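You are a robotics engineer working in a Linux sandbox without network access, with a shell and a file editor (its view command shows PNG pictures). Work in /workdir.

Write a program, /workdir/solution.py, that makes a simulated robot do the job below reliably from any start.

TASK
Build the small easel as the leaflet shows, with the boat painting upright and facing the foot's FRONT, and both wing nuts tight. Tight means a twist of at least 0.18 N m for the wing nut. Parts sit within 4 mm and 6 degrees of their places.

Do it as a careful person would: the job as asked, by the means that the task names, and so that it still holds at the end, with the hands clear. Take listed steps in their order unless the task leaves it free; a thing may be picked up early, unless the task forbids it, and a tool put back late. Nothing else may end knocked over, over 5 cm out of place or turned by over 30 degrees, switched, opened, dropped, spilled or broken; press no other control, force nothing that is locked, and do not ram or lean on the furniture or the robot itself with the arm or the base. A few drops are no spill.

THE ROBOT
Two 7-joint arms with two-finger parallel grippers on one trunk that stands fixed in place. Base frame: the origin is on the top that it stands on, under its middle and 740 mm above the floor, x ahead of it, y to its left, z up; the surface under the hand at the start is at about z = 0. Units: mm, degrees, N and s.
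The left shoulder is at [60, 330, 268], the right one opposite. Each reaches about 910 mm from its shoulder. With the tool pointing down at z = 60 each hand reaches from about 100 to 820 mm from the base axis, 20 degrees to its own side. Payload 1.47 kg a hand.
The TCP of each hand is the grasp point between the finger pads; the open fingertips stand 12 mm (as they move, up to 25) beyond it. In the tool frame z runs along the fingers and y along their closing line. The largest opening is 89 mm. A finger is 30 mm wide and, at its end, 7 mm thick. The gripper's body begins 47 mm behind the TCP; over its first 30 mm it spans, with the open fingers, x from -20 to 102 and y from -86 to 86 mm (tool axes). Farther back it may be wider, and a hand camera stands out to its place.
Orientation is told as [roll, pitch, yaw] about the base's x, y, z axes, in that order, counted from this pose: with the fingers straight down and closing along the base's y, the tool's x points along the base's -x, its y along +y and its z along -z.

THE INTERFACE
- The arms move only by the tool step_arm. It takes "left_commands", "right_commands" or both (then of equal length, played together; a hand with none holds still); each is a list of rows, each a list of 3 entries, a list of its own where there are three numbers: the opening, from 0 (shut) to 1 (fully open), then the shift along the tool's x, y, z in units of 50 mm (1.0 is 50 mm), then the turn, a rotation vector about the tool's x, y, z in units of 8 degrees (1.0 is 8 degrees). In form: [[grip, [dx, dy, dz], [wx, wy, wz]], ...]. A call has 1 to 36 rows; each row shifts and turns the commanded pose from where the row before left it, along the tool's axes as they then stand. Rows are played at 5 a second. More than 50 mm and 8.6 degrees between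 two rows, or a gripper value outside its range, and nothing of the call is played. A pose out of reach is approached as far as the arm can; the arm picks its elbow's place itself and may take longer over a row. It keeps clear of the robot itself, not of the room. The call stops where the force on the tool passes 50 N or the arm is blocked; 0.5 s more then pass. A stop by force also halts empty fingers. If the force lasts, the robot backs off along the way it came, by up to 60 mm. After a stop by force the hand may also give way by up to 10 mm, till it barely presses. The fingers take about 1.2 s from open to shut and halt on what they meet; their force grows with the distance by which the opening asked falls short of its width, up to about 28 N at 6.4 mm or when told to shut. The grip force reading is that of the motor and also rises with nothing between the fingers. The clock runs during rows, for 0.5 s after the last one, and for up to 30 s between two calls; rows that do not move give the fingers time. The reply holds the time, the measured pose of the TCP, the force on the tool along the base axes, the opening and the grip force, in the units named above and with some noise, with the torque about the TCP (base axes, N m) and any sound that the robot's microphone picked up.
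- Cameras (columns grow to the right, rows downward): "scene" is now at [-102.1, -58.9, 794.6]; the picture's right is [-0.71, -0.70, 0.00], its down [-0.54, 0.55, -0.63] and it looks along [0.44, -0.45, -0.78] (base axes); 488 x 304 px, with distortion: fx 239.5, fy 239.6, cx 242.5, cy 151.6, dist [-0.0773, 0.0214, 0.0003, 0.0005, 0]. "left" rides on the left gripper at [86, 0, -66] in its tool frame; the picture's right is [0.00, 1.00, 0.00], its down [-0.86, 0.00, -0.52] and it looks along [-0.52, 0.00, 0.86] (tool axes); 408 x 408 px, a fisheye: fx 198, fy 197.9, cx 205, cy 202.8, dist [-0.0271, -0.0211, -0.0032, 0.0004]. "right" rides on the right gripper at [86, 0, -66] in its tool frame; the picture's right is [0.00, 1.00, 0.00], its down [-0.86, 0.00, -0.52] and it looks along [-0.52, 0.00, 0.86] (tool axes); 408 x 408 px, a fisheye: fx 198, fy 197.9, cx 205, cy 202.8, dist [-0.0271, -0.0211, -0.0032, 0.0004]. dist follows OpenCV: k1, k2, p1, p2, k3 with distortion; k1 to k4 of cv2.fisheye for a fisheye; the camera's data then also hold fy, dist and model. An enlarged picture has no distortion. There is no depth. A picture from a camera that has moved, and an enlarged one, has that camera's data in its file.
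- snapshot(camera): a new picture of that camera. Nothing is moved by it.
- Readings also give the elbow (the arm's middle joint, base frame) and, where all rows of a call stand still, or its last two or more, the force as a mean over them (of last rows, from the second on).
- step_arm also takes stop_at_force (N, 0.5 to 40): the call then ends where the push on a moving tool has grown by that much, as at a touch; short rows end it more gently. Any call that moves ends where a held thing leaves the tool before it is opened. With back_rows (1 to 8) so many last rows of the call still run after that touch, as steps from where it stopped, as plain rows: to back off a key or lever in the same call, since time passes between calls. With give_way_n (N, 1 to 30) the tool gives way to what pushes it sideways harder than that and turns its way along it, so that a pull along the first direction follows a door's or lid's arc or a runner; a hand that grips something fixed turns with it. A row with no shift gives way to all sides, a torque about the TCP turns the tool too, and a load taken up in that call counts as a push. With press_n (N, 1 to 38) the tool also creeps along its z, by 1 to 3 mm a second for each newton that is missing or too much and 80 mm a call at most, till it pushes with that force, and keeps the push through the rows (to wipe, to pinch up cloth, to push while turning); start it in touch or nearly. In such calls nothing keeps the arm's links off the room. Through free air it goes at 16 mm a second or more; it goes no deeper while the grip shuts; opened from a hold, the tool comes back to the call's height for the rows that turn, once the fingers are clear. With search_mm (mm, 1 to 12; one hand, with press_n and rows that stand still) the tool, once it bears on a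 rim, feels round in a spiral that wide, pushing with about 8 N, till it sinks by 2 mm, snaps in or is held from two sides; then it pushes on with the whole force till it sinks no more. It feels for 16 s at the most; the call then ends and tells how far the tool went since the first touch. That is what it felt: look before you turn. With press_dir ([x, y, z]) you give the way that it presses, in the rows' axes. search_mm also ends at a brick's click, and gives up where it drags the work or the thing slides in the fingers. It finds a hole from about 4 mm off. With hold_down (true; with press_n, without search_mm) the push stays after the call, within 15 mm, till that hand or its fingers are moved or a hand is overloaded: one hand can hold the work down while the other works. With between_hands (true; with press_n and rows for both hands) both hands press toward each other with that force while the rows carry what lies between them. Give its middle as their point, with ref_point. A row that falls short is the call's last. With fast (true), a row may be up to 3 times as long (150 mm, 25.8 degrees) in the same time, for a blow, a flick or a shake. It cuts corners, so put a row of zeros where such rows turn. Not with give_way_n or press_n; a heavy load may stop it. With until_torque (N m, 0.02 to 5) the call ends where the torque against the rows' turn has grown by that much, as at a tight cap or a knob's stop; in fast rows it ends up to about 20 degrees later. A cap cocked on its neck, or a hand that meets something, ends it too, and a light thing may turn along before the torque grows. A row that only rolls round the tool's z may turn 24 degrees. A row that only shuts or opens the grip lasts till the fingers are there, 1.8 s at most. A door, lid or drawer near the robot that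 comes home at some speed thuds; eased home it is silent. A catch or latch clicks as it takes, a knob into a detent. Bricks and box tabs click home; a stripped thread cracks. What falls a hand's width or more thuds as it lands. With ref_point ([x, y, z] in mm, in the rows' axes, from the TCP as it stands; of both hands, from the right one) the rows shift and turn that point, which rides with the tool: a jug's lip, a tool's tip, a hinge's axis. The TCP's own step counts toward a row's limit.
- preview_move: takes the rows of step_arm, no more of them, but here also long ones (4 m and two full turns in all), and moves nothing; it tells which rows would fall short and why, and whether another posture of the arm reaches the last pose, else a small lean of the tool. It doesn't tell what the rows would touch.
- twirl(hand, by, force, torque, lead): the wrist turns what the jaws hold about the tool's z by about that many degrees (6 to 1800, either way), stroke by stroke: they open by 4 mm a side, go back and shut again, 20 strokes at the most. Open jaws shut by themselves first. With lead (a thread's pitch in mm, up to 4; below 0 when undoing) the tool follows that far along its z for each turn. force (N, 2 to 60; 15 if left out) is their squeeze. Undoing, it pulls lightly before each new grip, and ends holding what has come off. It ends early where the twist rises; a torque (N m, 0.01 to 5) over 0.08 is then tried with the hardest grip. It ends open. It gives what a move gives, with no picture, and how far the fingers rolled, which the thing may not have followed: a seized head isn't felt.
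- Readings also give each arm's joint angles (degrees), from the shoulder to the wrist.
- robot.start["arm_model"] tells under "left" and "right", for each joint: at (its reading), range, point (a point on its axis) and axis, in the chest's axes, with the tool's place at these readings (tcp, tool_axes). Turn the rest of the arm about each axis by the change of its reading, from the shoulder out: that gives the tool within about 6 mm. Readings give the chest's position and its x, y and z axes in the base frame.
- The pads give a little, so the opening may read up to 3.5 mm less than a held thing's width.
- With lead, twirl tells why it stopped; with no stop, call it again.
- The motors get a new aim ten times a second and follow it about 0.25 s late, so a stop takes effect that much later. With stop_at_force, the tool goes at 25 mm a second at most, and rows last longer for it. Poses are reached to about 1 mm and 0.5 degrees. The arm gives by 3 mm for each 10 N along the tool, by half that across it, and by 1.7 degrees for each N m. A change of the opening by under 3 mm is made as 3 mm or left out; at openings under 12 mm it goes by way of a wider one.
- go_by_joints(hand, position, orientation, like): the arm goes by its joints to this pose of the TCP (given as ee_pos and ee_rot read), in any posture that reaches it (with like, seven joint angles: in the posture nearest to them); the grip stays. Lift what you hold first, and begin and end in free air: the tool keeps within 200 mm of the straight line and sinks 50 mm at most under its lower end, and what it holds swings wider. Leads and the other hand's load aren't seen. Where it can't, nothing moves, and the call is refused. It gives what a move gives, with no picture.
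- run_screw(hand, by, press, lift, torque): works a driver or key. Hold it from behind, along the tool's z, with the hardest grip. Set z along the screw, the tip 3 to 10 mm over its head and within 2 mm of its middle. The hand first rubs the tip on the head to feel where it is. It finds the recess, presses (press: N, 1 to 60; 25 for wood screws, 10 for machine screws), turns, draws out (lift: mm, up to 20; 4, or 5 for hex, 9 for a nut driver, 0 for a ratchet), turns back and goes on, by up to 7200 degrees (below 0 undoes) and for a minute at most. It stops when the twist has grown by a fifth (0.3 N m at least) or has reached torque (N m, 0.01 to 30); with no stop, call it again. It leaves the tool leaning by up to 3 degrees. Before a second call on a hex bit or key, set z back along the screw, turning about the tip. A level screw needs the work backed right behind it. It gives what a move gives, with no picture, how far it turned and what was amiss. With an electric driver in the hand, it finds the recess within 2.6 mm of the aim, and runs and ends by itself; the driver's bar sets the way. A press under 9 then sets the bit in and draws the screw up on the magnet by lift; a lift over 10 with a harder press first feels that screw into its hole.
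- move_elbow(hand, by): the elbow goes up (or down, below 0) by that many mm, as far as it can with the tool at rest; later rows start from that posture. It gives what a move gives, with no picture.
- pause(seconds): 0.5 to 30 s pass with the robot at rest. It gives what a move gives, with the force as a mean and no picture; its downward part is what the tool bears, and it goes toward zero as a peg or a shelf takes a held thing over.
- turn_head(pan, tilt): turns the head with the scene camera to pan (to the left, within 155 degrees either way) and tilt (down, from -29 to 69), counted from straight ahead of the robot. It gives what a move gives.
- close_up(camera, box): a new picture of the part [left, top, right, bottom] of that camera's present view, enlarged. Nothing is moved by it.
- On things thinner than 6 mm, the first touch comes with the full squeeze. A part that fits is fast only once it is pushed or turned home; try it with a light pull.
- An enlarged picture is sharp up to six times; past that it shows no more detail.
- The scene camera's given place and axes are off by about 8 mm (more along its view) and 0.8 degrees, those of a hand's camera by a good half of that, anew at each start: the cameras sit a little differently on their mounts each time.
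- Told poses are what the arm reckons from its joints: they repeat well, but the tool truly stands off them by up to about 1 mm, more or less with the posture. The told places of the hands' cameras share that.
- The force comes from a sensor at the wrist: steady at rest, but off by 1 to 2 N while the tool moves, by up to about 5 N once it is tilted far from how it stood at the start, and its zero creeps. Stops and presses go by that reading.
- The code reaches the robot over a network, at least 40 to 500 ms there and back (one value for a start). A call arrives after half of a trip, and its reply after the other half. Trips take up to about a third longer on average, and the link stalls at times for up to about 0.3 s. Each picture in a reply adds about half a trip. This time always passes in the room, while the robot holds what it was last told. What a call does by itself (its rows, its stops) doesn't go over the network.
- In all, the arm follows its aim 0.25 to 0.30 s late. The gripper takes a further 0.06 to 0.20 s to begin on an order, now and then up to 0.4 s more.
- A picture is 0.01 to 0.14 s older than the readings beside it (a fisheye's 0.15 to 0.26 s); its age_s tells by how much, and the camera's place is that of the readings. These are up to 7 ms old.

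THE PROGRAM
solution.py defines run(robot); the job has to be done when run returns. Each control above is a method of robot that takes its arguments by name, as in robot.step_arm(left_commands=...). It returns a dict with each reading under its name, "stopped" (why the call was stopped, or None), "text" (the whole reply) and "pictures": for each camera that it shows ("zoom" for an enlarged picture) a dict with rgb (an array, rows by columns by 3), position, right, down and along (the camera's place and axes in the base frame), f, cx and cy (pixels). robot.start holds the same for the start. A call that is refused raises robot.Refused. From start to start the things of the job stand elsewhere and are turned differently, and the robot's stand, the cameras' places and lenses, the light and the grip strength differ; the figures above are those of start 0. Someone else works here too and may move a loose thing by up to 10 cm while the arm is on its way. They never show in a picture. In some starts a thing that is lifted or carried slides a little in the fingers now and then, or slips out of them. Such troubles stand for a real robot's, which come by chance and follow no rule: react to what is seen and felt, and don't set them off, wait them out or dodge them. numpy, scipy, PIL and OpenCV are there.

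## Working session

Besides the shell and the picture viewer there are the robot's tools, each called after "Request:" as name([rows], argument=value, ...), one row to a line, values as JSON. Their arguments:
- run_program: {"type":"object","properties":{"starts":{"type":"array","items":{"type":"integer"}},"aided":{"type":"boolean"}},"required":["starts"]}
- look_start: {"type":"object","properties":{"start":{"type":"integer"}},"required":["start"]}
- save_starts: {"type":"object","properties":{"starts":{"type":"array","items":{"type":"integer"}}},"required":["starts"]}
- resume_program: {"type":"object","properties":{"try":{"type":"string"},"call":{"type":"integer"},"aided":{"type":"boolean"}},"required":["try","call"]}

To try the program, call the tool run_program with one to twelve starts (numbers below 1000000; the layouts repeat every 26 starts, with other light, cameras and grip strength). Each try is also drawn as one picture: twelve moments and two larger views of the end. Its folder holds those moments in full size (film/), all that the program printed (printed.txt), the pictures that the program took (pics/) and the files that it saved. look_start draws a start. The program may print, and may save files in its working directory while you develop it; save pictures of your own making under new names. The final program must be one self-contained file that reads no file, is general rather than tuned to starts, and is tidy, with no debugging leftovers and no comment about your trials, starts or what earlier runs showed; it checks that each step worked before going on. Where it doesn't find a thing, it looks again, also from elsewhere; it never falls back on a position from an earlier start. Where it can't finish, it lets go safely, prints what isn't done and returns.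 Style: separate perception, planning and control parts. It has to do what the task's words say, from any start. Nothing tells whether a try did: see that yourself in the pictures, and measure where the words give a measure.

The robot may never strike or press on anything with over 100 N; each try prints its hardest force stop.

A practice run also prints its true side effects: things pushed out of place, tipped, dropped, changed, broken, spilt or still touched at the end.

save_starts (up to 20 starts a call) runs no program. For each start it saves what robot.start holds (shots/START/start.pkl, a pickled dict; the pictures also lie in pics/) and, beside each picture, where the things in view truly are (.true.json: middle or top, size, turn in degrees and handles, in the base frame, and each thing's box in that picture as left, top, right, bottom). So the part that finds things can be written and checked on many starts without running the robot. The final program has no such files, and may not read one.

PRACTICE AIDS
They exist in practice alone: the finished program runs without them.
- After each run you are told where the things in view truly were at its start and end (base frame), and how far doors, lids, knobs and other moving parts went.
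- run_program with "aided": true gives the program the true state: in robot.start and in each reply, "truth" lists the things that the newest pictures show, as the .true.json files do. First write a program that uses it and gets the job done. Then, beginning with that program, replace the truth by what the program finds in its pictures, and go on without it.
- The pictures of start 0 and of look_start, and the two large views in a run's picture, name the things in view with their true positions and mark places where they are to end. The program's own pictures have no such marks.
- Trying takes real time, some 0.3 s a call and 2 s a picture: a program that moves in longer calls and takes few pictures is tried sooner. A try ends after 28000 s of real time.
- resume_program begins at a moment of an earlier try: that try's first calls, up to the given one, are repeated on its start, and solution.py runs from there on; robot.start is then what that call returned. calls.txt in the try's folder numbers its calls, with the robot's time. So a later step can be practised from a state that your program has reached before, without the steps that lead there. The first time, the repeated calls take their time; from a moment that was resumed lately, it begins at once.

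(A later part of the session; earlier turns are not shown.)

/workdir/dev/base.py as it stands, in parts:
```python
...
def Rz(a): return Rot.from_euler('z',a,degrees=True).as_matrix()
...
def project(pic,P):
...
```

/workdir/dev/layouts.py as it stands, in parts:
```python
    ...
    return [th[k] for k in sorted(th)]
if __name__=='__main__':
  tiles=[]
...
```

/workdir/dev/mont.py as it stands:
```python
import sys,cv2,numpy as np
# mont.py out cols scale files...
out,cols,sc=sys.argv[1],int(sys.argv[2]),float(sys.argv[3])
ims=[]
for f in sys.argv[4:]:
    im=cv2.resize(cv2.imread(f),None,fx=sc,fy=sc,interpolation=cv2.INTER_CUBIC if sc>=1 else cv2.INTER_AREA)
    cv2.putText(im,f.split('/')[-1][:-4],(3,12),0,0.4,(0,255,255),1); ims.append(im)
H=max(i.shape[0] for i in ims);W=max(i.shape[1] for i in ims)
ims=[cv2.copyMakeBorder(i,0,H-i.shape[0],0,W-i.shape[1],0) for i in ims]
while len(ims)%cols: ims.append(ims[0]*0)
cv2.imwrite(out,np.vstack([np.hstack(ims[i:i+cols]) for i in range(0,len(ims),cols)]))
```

Request:
run_program(starts=[1], aided=true)

```text
start 1: the program ran to its end; ended at 103 s after 100 calls; force stops 0; side effects: none; picture: runs/007_start1/film.png
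truly, at the start (base frame, mm): easel foot middle [516.0, -183.0, 22.0], turned -104.0 degrees; notched back rail middle [436.0, 148.0, 13.0], turned -39.0 degrees; easel upright middle [612.0, -310.0, 7.0], turned 134.0 degrees; dipper cup middle [122.0, -108.0, 16.0], turned -108.0 degrees; easel upright middle [671.0, -333.0, 7.0], turned 138.0 degrees; dipper cup middle [146.0, 152.0, 16.0], turned 93.0 degrees; easel ledge middle [749.0, -395.0, 11.0], turned -150.0 degrees; small boat painting middle [264.0, -117.0, 68.0], turned 99.0 degrees; canvas clamp middle [446.0, -22.0, 11.0], turned -137.0 degrees; head rail middle [340.0, 43.0, 6.0], turned -122.0 degrees; wing nut middle [263.0, 156.0, 11.0], turned -145.0 degrees; wing nut middle [259.0, 84.0, 9.0], turned -137.0 degrees; leaflet middle [395.0, -489.0, 133.0], turned 136.0 degrees; canvas holder middle [264.0, -117.0, 15.0], turned 99.0 degrees
truly, at the end (base frame, mm): easel foot middle [516.0, -183.0, 22.0], turned -104.0 degrees; notched back rail middle [436.0, 148.0, 13.0], turned -39.0 degrees; easel upright middle [612.0, -310.0, 7.0], turned 134.0 degrees; dipper cup middle [122.0, -108.0, 16.0], turned -108.0 degrees; easel upright middle [671.0, -333.0, 7.0], turned 138.0 degrees; dipper cup middle [146.0, 152.0, 16.0], turned 93.0 degrees; easel ledge middle [749.0, -395.0, 11.0], turned -150.0 degrees; small boat painting middle [213.0, -203.0, 69.0], turned 51.0 degrees; canvas clamp middle [446.0, -22.0, 11.0], turned -137.0 degrees; head rail middle [340.0, 43.0, 6.0], turned -122.0 degrees; wing nut middle [263.0, 156.0, 11.0], turned -145.0 degrees; wing nut middle [259.0, 84.0, 9.0], turned -137.0 degrees; leaflet middle [383.0, -513.0, 133.0], turned 136.0 degrees; canvas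 holder middle [250.0, -168.0, 15.0], turned 51.0 degrees
 None 28.6
   shot easel ledge
right joints [670.2, -381.0, 143.1] [-0.1, -15.2, -9.9] [-51.8, 35.9, 55.6, 104.1, -44.4, 45.7, -146.4] None 31.0
   shot easel ledge
right joints [461.6, -39.2, 163.4] [-0.1, 25.1, -47.0] [-25.5, 23.8, 57.4, 112.4, 5.3, 60.1, -105.3] None 33.5
   shot canvas clamp
right joints [492.3, -71.7, 149.1] [0.0, -10.2, 132.9] [51.2, 14.8, -26.0, 113.2, 19.2, 58.0, 62.0] None 38.3
   shot canvas clamp
right joints [395.8, -68.8, 148.8] [0.0, -9.9, 43.1] [-38.0, -28.3, 73.8, 140.2, 41.5, 45.4, 143.9] None 41.9
   shot canvas clamp
right joints [359.6, 30.6, 158.2] [0.1, 24.9, -32.0] [-31.6, 74.2, 96.3, 115.1, -50.3, 78.1, -66.3] None 47.6
   shot head rail
right joints [303.7, -15.1, 144.2] [-0.3, -10.1, 58.3] [-40.4, 76.8, 107.2, 141.7, -75.8, 83.0, -134.5] None 50.5
   shot head rail
right joints [331.4, -105.9, 206.6] [0.0, -9.8, -171.2] [-42.0, -43.1, 65.2, 131.3, 39.1, 84.3, -5.7] None 54.5
   shot small boat painting
right joints [274.8, -184.6, 206.7] [0.1, -10.1, 98.9] [-28.2, -64.3, 41.2, 155.3, 46.0, 87.4, 68.3] None 57.5
   shot small boat painting
right joints [400.7, -400.5, 350.4] [0.3, 0.1, -0.2] [-78.6, -41.6, 44.6, 119.0, 28.0, 93.2, 139.6] None 60.4
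left joints [378.9, 77.8, 137.7] [0.1, -19.9, 51.1] [38.1, -2.2, 9.1, 136.2, -24.9, 51.8, -65.2] None 64.1
   shot notched back rail
left joints [423.0, 159.1, 166.2] [-0.1, 10.0, -39.0] [-61.6, -16.3, 84.0, 127.1, 14.6, 65.3, 154.5] None 69.9
   shot notched back rail
left joints [289.9, 174.5, 84.2] [0.1, 25.3, 35.0] [-79.0, 83.4, 95.6, 150.5, -57.3, 80.4, -76.1] None 76.0
   shot wing nut
left joints [250.2, 174.5, 88.0] [-0.1, -15.0, -55.1] [-11.8, -16.8, 31.0, 158.3, -142.1, -29.1, -68.5] None 80.1
   shot wing nut
left joints [276.4, 138.0, 87.5] [0.1, -14.9, 125.1] [-74.7, 19.4, 117.4, 150.0, -23.2, 56.9, 7.2] None 83.8
   shot wing nut
left joints [282.0, 105.5, 81.6] [-0.2, 24.9, 42.8] [-69.2, 62.7, 93.1, 152.2, -48.7, 55.7, -68.8] None 86.6
   shot wing nut
left joints [244.4, 101.3, 84.9] [0.1, -15.1, -47.2] [-23.6, -14.6, 63.4, 149.0, -145.4, -26.4, -36.2] None 89.8
   shot wing nut
left joints [273.5, 67.7, 85.5] [0.0, -15.1, 133.1] [-39.0, 9.3, 89.4, 140.7, -9.8, 54.8, 11.5] None 93.7
   shot wing nut
left joints [146.2, 121.7, 99.0] [0.1, 24.9, -89.9] [-6.0, -71.4, 77.8, 150.4, 47.6, 90.1, 115.6] None 97.1
   shot dipper cup
left joints [168.2, 190.5, 92.7] [0.1, -24.9, -120.0] [110.1, -64.0, -64.5, 164.9, 134.2, -49.1, -31.0] None 102.3
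   shot dipper cup
```

```bash
cd /workdir; R=runs/007_start1; grep -c . $R/printed.txt; grep -n -i "refus\|STOP\|block" $R/printed.txt; head -14 $R/printed.txt; ls $R/pics/*.png | sed 's/.*\///' | tr '\n' ' '; python3 dev/mont.py dev/m.png 5 0.95 $(ls $R/pics/*.png | tail -n +4 | head -15)
```

```text
52
left to [350 330 350] [0. 0. 0.] err [ 0.7  0.  -0.2] 0.0 t 3.0
right joints [539.1, -188.5, 174.4] [-0.1, 25.0, -13.9] [-13.0, 30.3, 31.4, 88.7, -2.5, 86.6, -147.8] None 5.6
   shot easel foot
right joints [531.8, -187.3, 175.8] [0.1, 10.1, 166.0] [12.2, 2.3, 6.5, 125.8, -8.4, 43.7, 38.3] None 11.2
   shot easel foot
right joints [499.3, -249.5, 160.3] [0.2, -10.2, 75.8] [6.2, -1.6, 0.5, 131.8, 13.2, 47.1, 102.0] None 14.4
   shot easel foot
right joints [596.3, -292.9, 159.0] [-0.1, 24.9, 133.9] [39.4, 11.0, -30.9, 122.8, -25.6, 36.0, 75.0] None 17.2
   shot easel upright
right joints [581.0, -339.7, 155.3] [-0.2, -0.1, 43.7] [36.3, 17.8, -40.5, 111.7, 14.0, 55.1, 125.4] None 19.8
   shot easel upright
right joints [564.4, -260.5, 145.7] [-0.2, -10.1, -46.2] [-16.9, 11.0, 28.5, 120.8, -19.4, 45.8, -109.7] None 25.9
   shot easel upright
right joints [727.8, -357.8, 158.8] [0.1, 0.2, -60.0] [-9.1, 45.0, 11.2, 63.7, -8.1, 72.0, -118.6] None 28.6
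000_left.png 000_right.png 000_scene.png 004_right.png 005_zoom.png 006_zoom.png 007_zoom.png 008_zoom.png 011_right.png 012_zoom.png 013_zoom.png 014_zoom.png 015_zoom.png 017_right.png 018_zoom.png 019_zoom.png 020_zoom.png 021_zoom.png 024_right.png 025_zoom.png 026_zoom.png 028_right.png 029_zoom.png 030_zoom.png 033_right.png 034_zoom.png 035_zoom.png 037_right.png 038_zoom.png 039_zoom.png 042_right.png 043_zoom.png 044_zoom.png 046_right.png 047_zoom.png 048_zoom.png 051_right.png 052_zoom.png 053_zoom.png 055_right.png 056_zoom.png 057_zoom.png 060_right.png 061_zoom.png 062_zoom.png 064_right.png 065_zoom.png 066_zoom.png 069_right.png 070_zoom.png 071_zoom.png 073_right.png 074_zoom.png 075_zoom.png 079_left.png 080_zoom.png 081_zoom.png 084_left.png 085_zoom.png 086_zoom.png 089_left.png 090_zoom.png 092_left.png 093_zoom.png 096_left.png 097_zoom.png 099_left.png 100_zoom.png 103_left.png 104_zoom.png 106_left.png 107_zoom.png 110_left.png 111_zoom.png 114_left.png 115_zoom.png 
```

View /workdir/runs/007_start1/film.png

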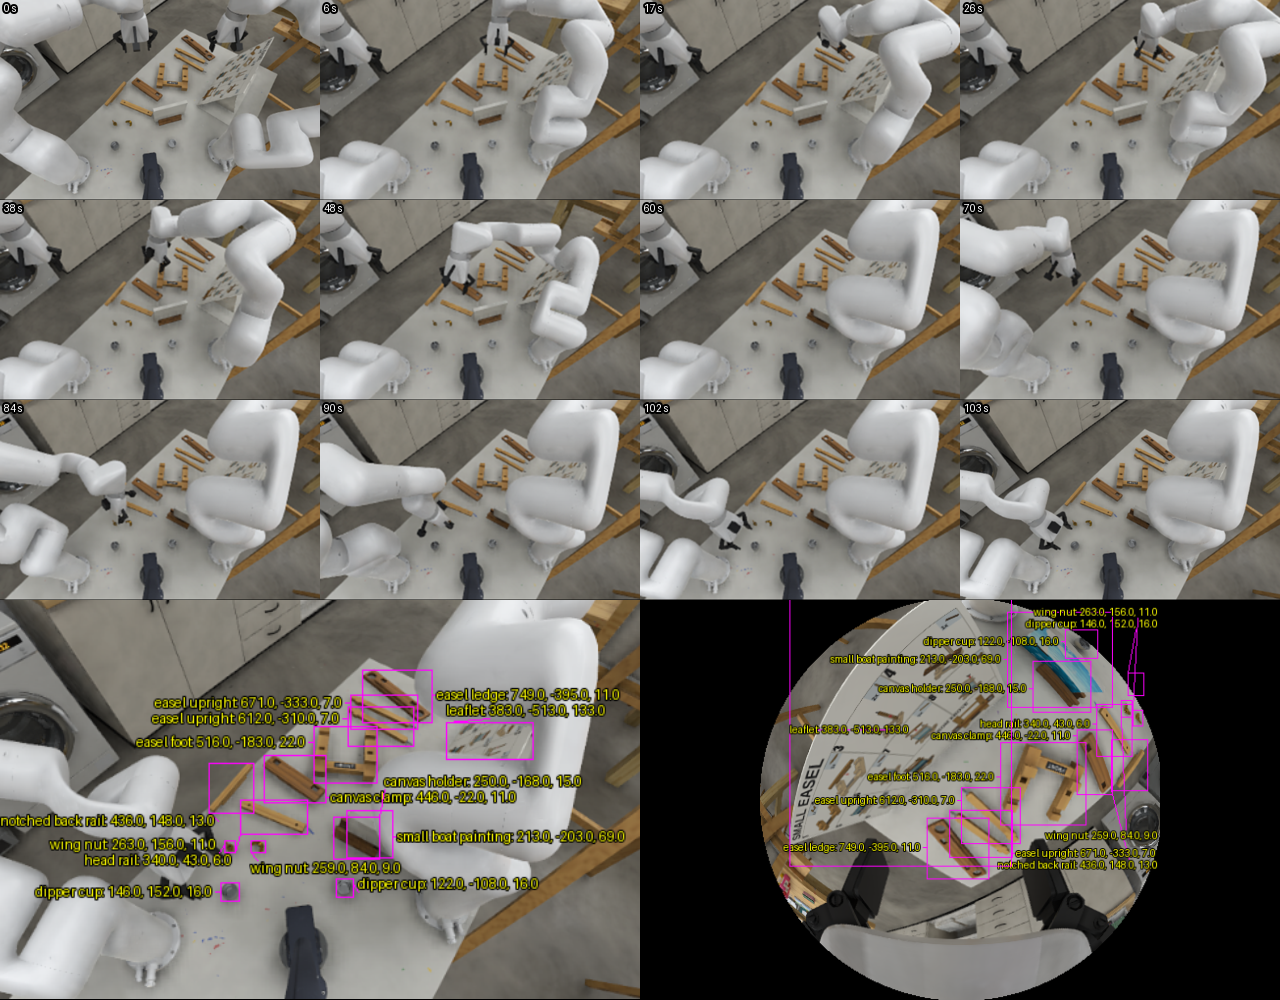

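View /workdir/dev/m.png

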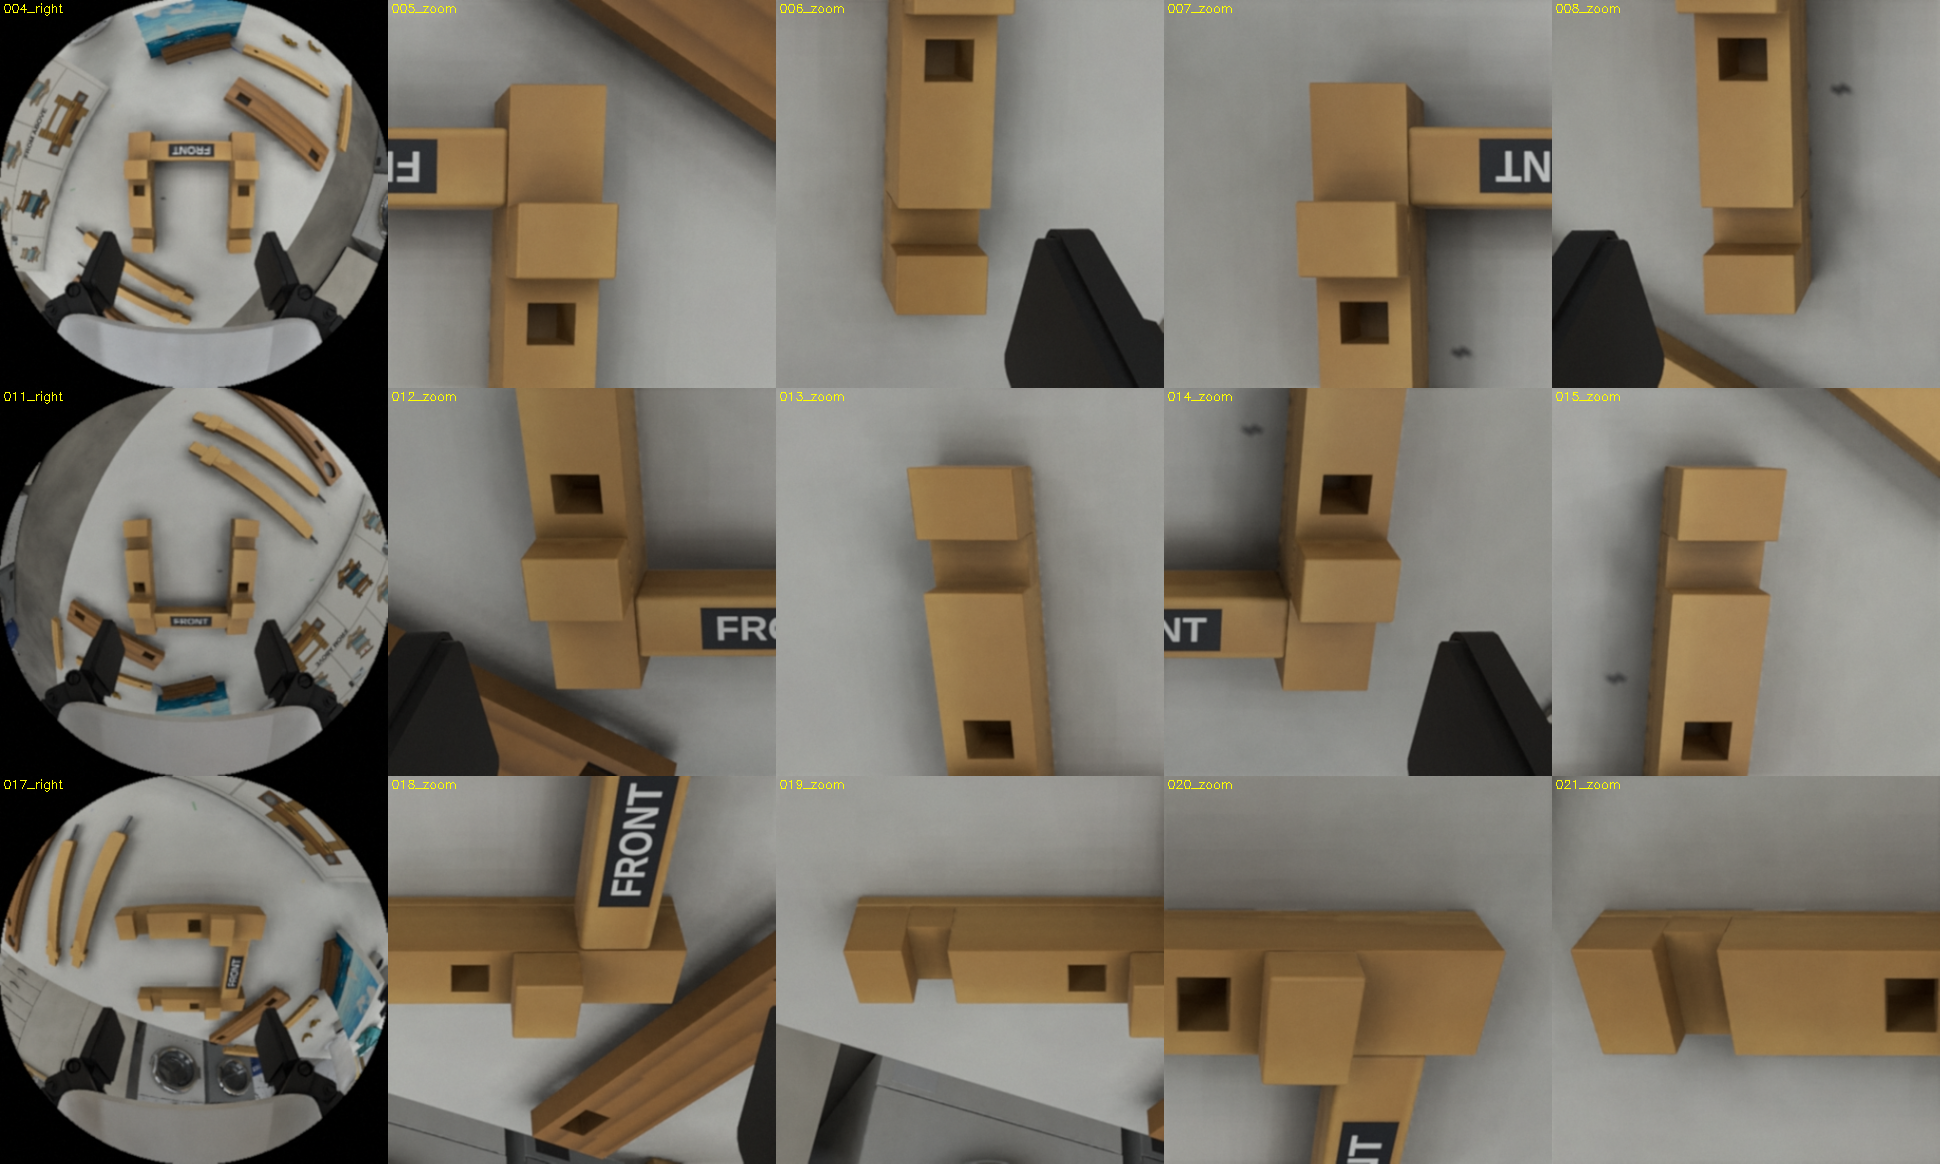

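```bash
cd /workdir; R=runs/007_start1/pics; python3 dev/mont.py dev/m.png 5 0.95 $R/0{25,26,29,30,34,35,38,39,43,44,47,48,52,53,56,57,61,62,65,66}_zoom.png;  python3 dev/mont.py dev/m2.png 5 0.95 $R/{070,071,074,080,081,085,090,093,097,100,104,107,111,115}_zoom.png $R/069_right.png
```

```text
(no output)
```

View /workdir/dev/m.png

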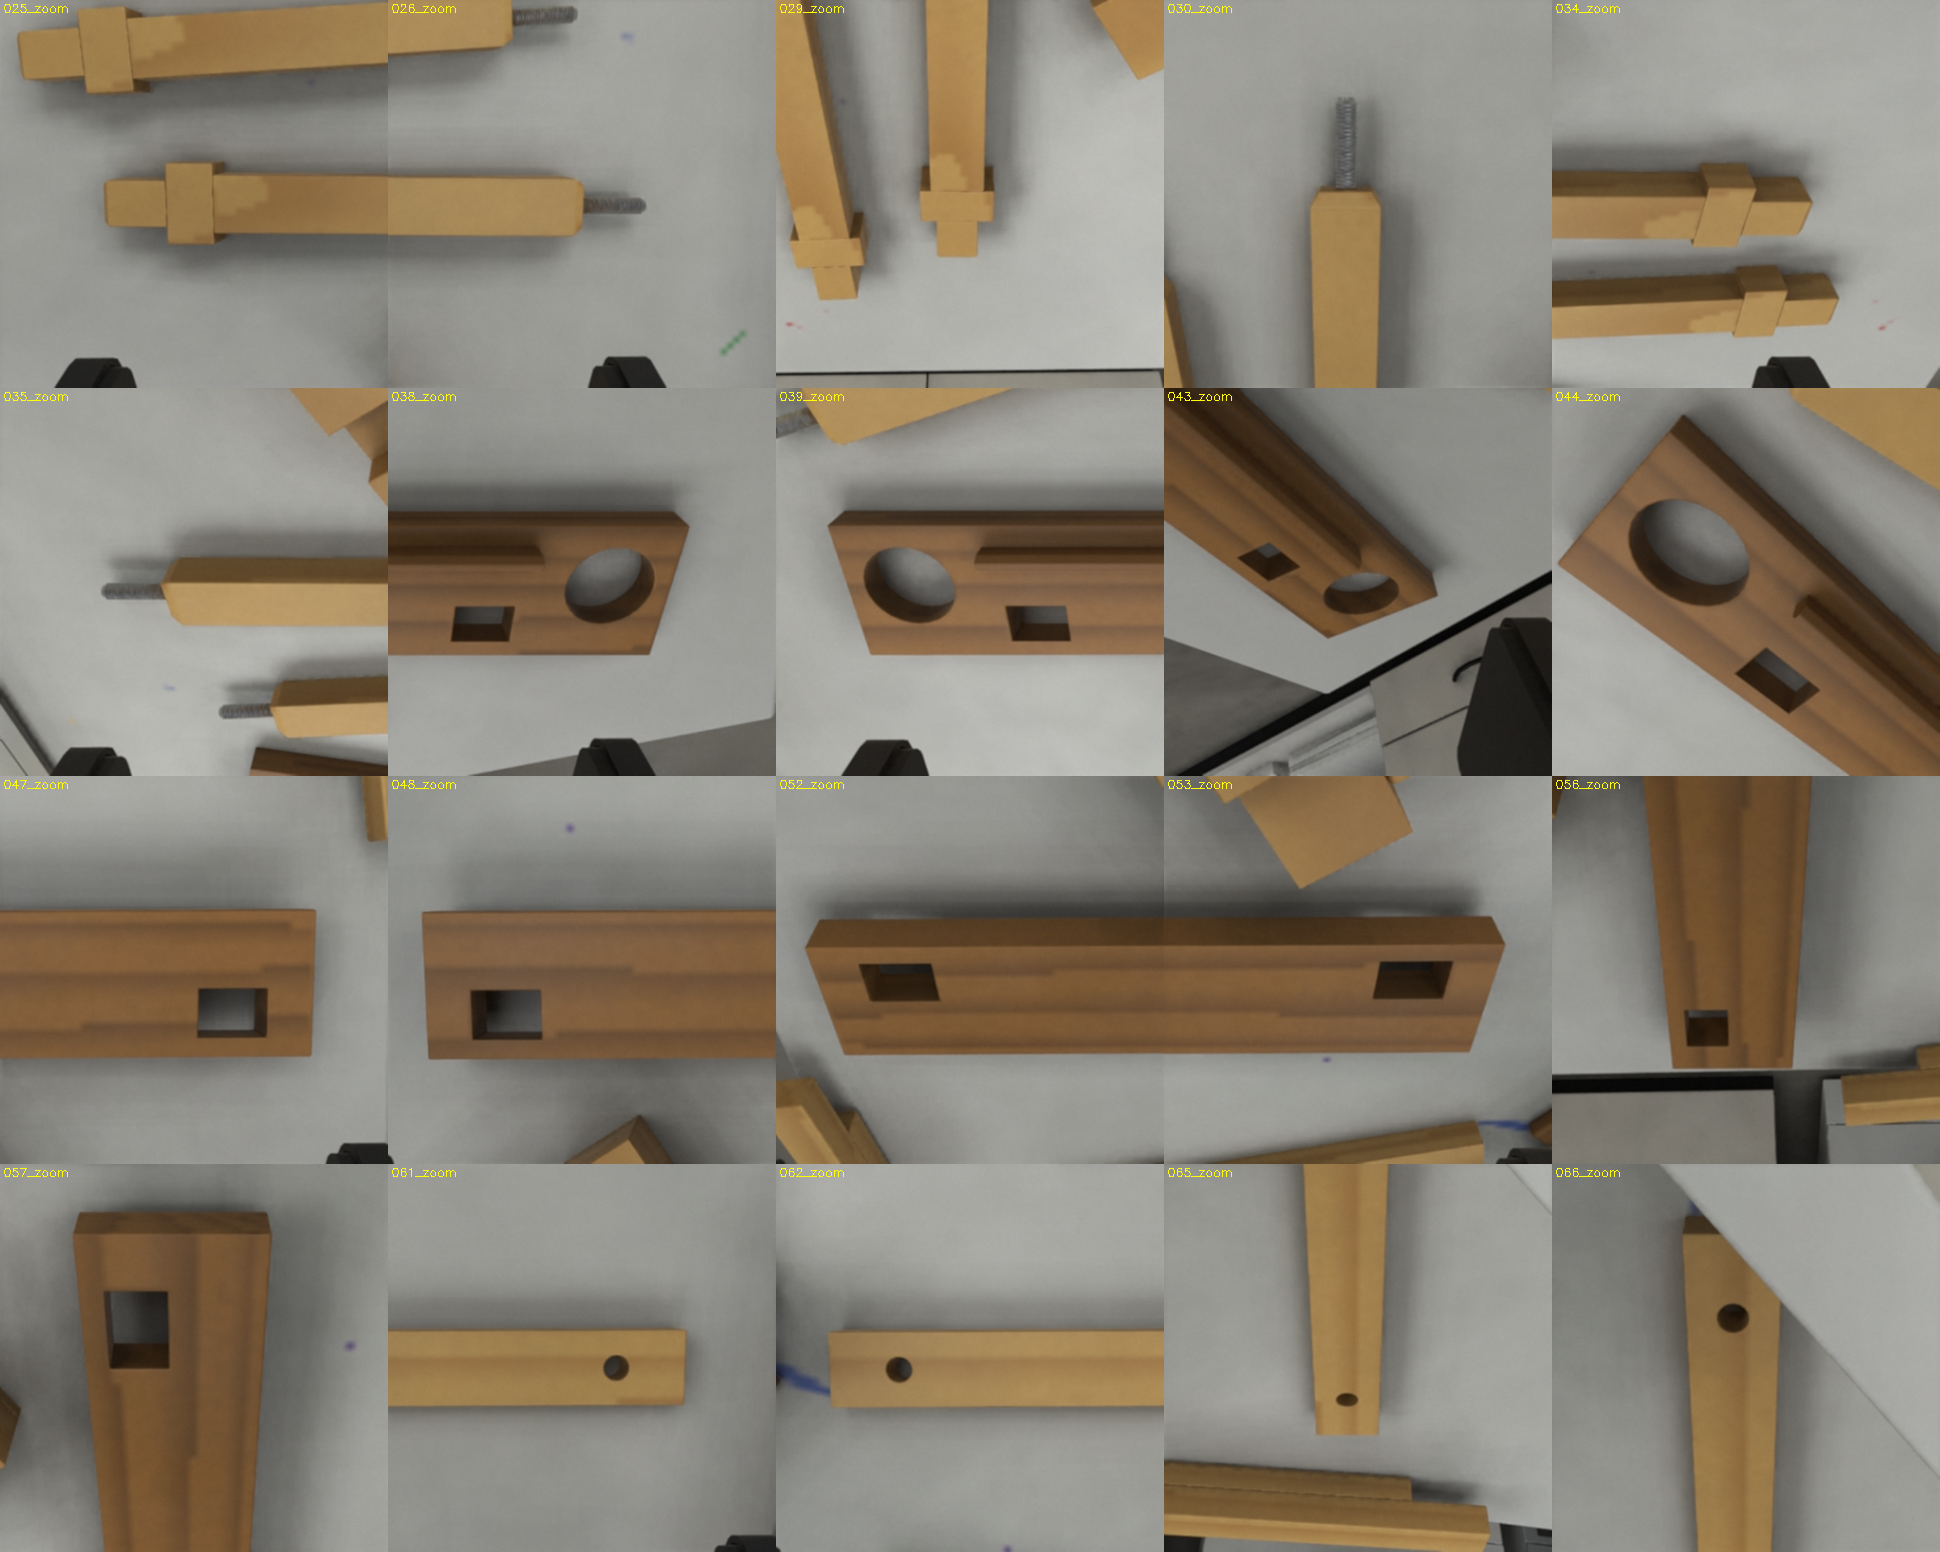

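View /workdir/dev/m2.png

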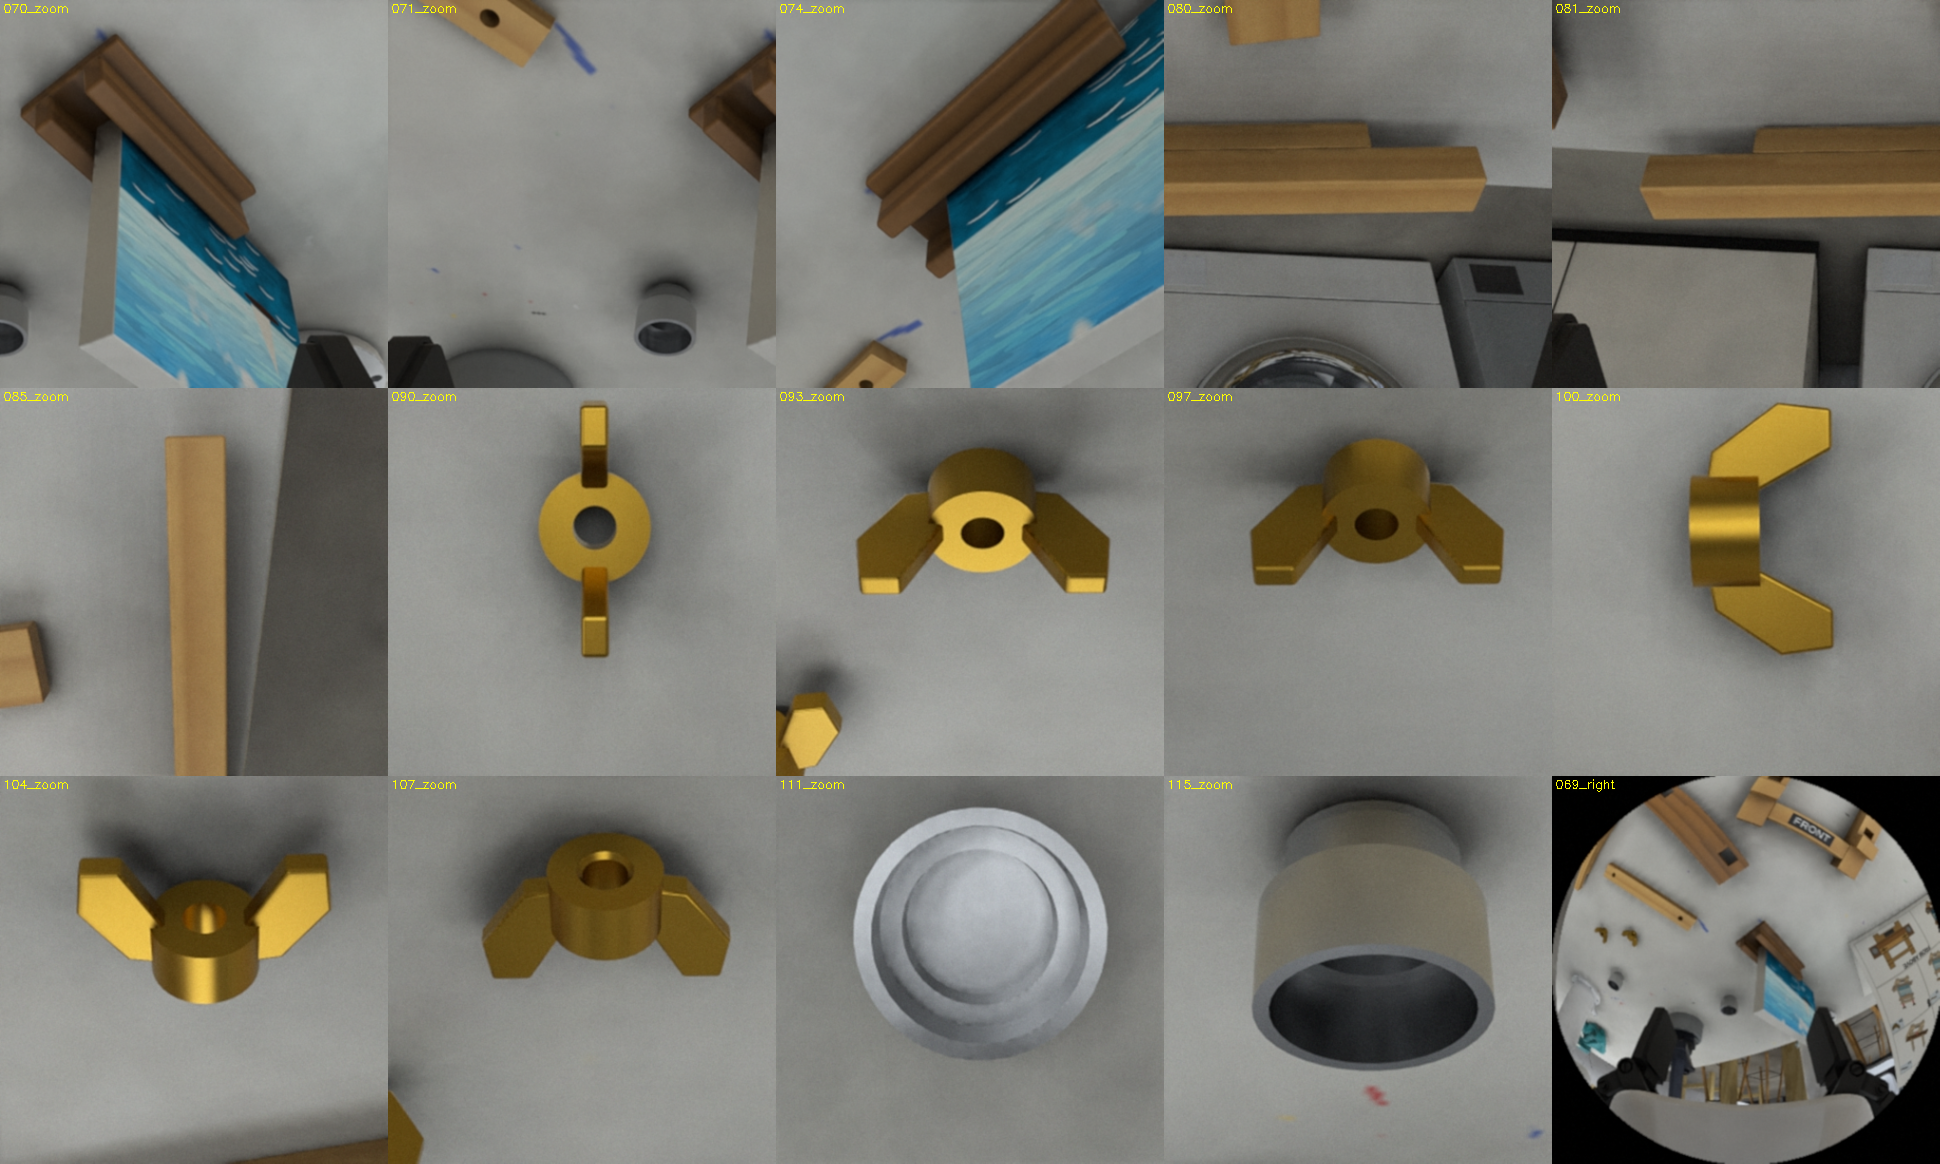

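```bash
cd /workdir; cat > dev/util.py <<'E'
import json,cv2,numpy as np,glob,os,sys
np.set_printoptions(precision=2,suppress=True,linewidth=170)
def load(run,i):
    f=glob.glob(f'/workdir/runs/{run}*/pics/{i:03d}_*.png')[0] if isinstance(i,int) else glob.glob(f'/workdir/runs/{run}*/pics/{i}.png')[0]
    d=json.load(open(f[:-4]+'.json'))
    d={k:(np.array(v) if isinstance(v,list) else v) for k,v in d.items()}
    d['rgb']=cv2.imread(f)[:,:,::-1].copy(); return d
def grid(ims,cols):
    H=max(i.shape[0] for i in ims);W=max(i.shape[1] for i in ims)
    ims=[cv2.copyMakeBorder(i,0,H-i.shape[0],0,W-i.shape[1],0) for i in ims]
    while len(ims)%cols: ims.append(ims[0]*0)
    return np.vstack([np.hstack(ims[i:i+cols]) for i in range(0,len(ims),cols)])
def save(f,im): cv2.imwrite('/workdir/dev/'+f,np.ascontiguousarray(im[:,:,::-1]))
E
cat > dev/ortho.py <<'E'
from util import *
from base import project,Rz
def ortho(pics,c,yaw,z,xr,yr,s=4,g=10):
    X,Y=np.meshgrid(np.arange(xr[0],xr[1],1/s),np.arange(yr[1],yr[0],-1/s))
    P=np.c_[X.ravel(),Y.ravel(),np.full(X.size,z)]@Rz(yaw).T+[c[0],c[1],0]
    out=np.zeros(X.shape+(3,),np.uint8)
    for p in pics:
        uv=project(p,P).astype(np.float32).reshape(X.shape+(2,))
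        im=cv2.remap(p['rgb'],uv[...,0],uv[...,1],cv2.INTER_LINEAR)
        m=(uv>1).all(-1)&(uv<406).all(-1); out[m]=im[m]
    o=out.copy()
    for x in range(int(np.ceil(xr[0]/g))*g,xr[1],g):
        u=int((x-xr[0])*s); cv2.line(o,(u,0),(u,9999),(0,255,255),1); cv2.putText(out,str(x),(u+1,10),0,0.33,(255,0,0),1)
    for y in range(int(np.ceil(yr[0]/g))*g,yr[1],g):
        v=int((yr[1]-y)*s); cv2.line(o,(0,v),(9999,v),(0,255,255),1); cv2.putText(out,str(y),(0,v-1),0,0.33,(255,0,0),1)
    return cv2.addWeighted(out,0.75,o,0.25,0)
if __name__=='__main__':
    L=lambda *a:[load('007',i) for i in a]
    a=ortho(L(5,6,7,8),(516,-183),-104,30,(-100,100),(-100,100))
    b=np.vstack([ortho(L(25,26),(612,-310),224,14,(-140,140),(-25,25)),ortho(L(38,39),(749,-395),-150,14,(-140,140),(-35,35)),ortho(L(47,48),(446,-22),-137,22,(-140,140),(-30,30)),ortho(L(61,62),(340,43),-122,12,(-140,140),(-20,20))])
    save('m.png',np.hstack([cv2.copyMakeBorder(a,0,b.shape[0]-a.shape[0],0,0,0),b]))
E
cd dev; python3 ortho.py
```

```text
(no output)
```

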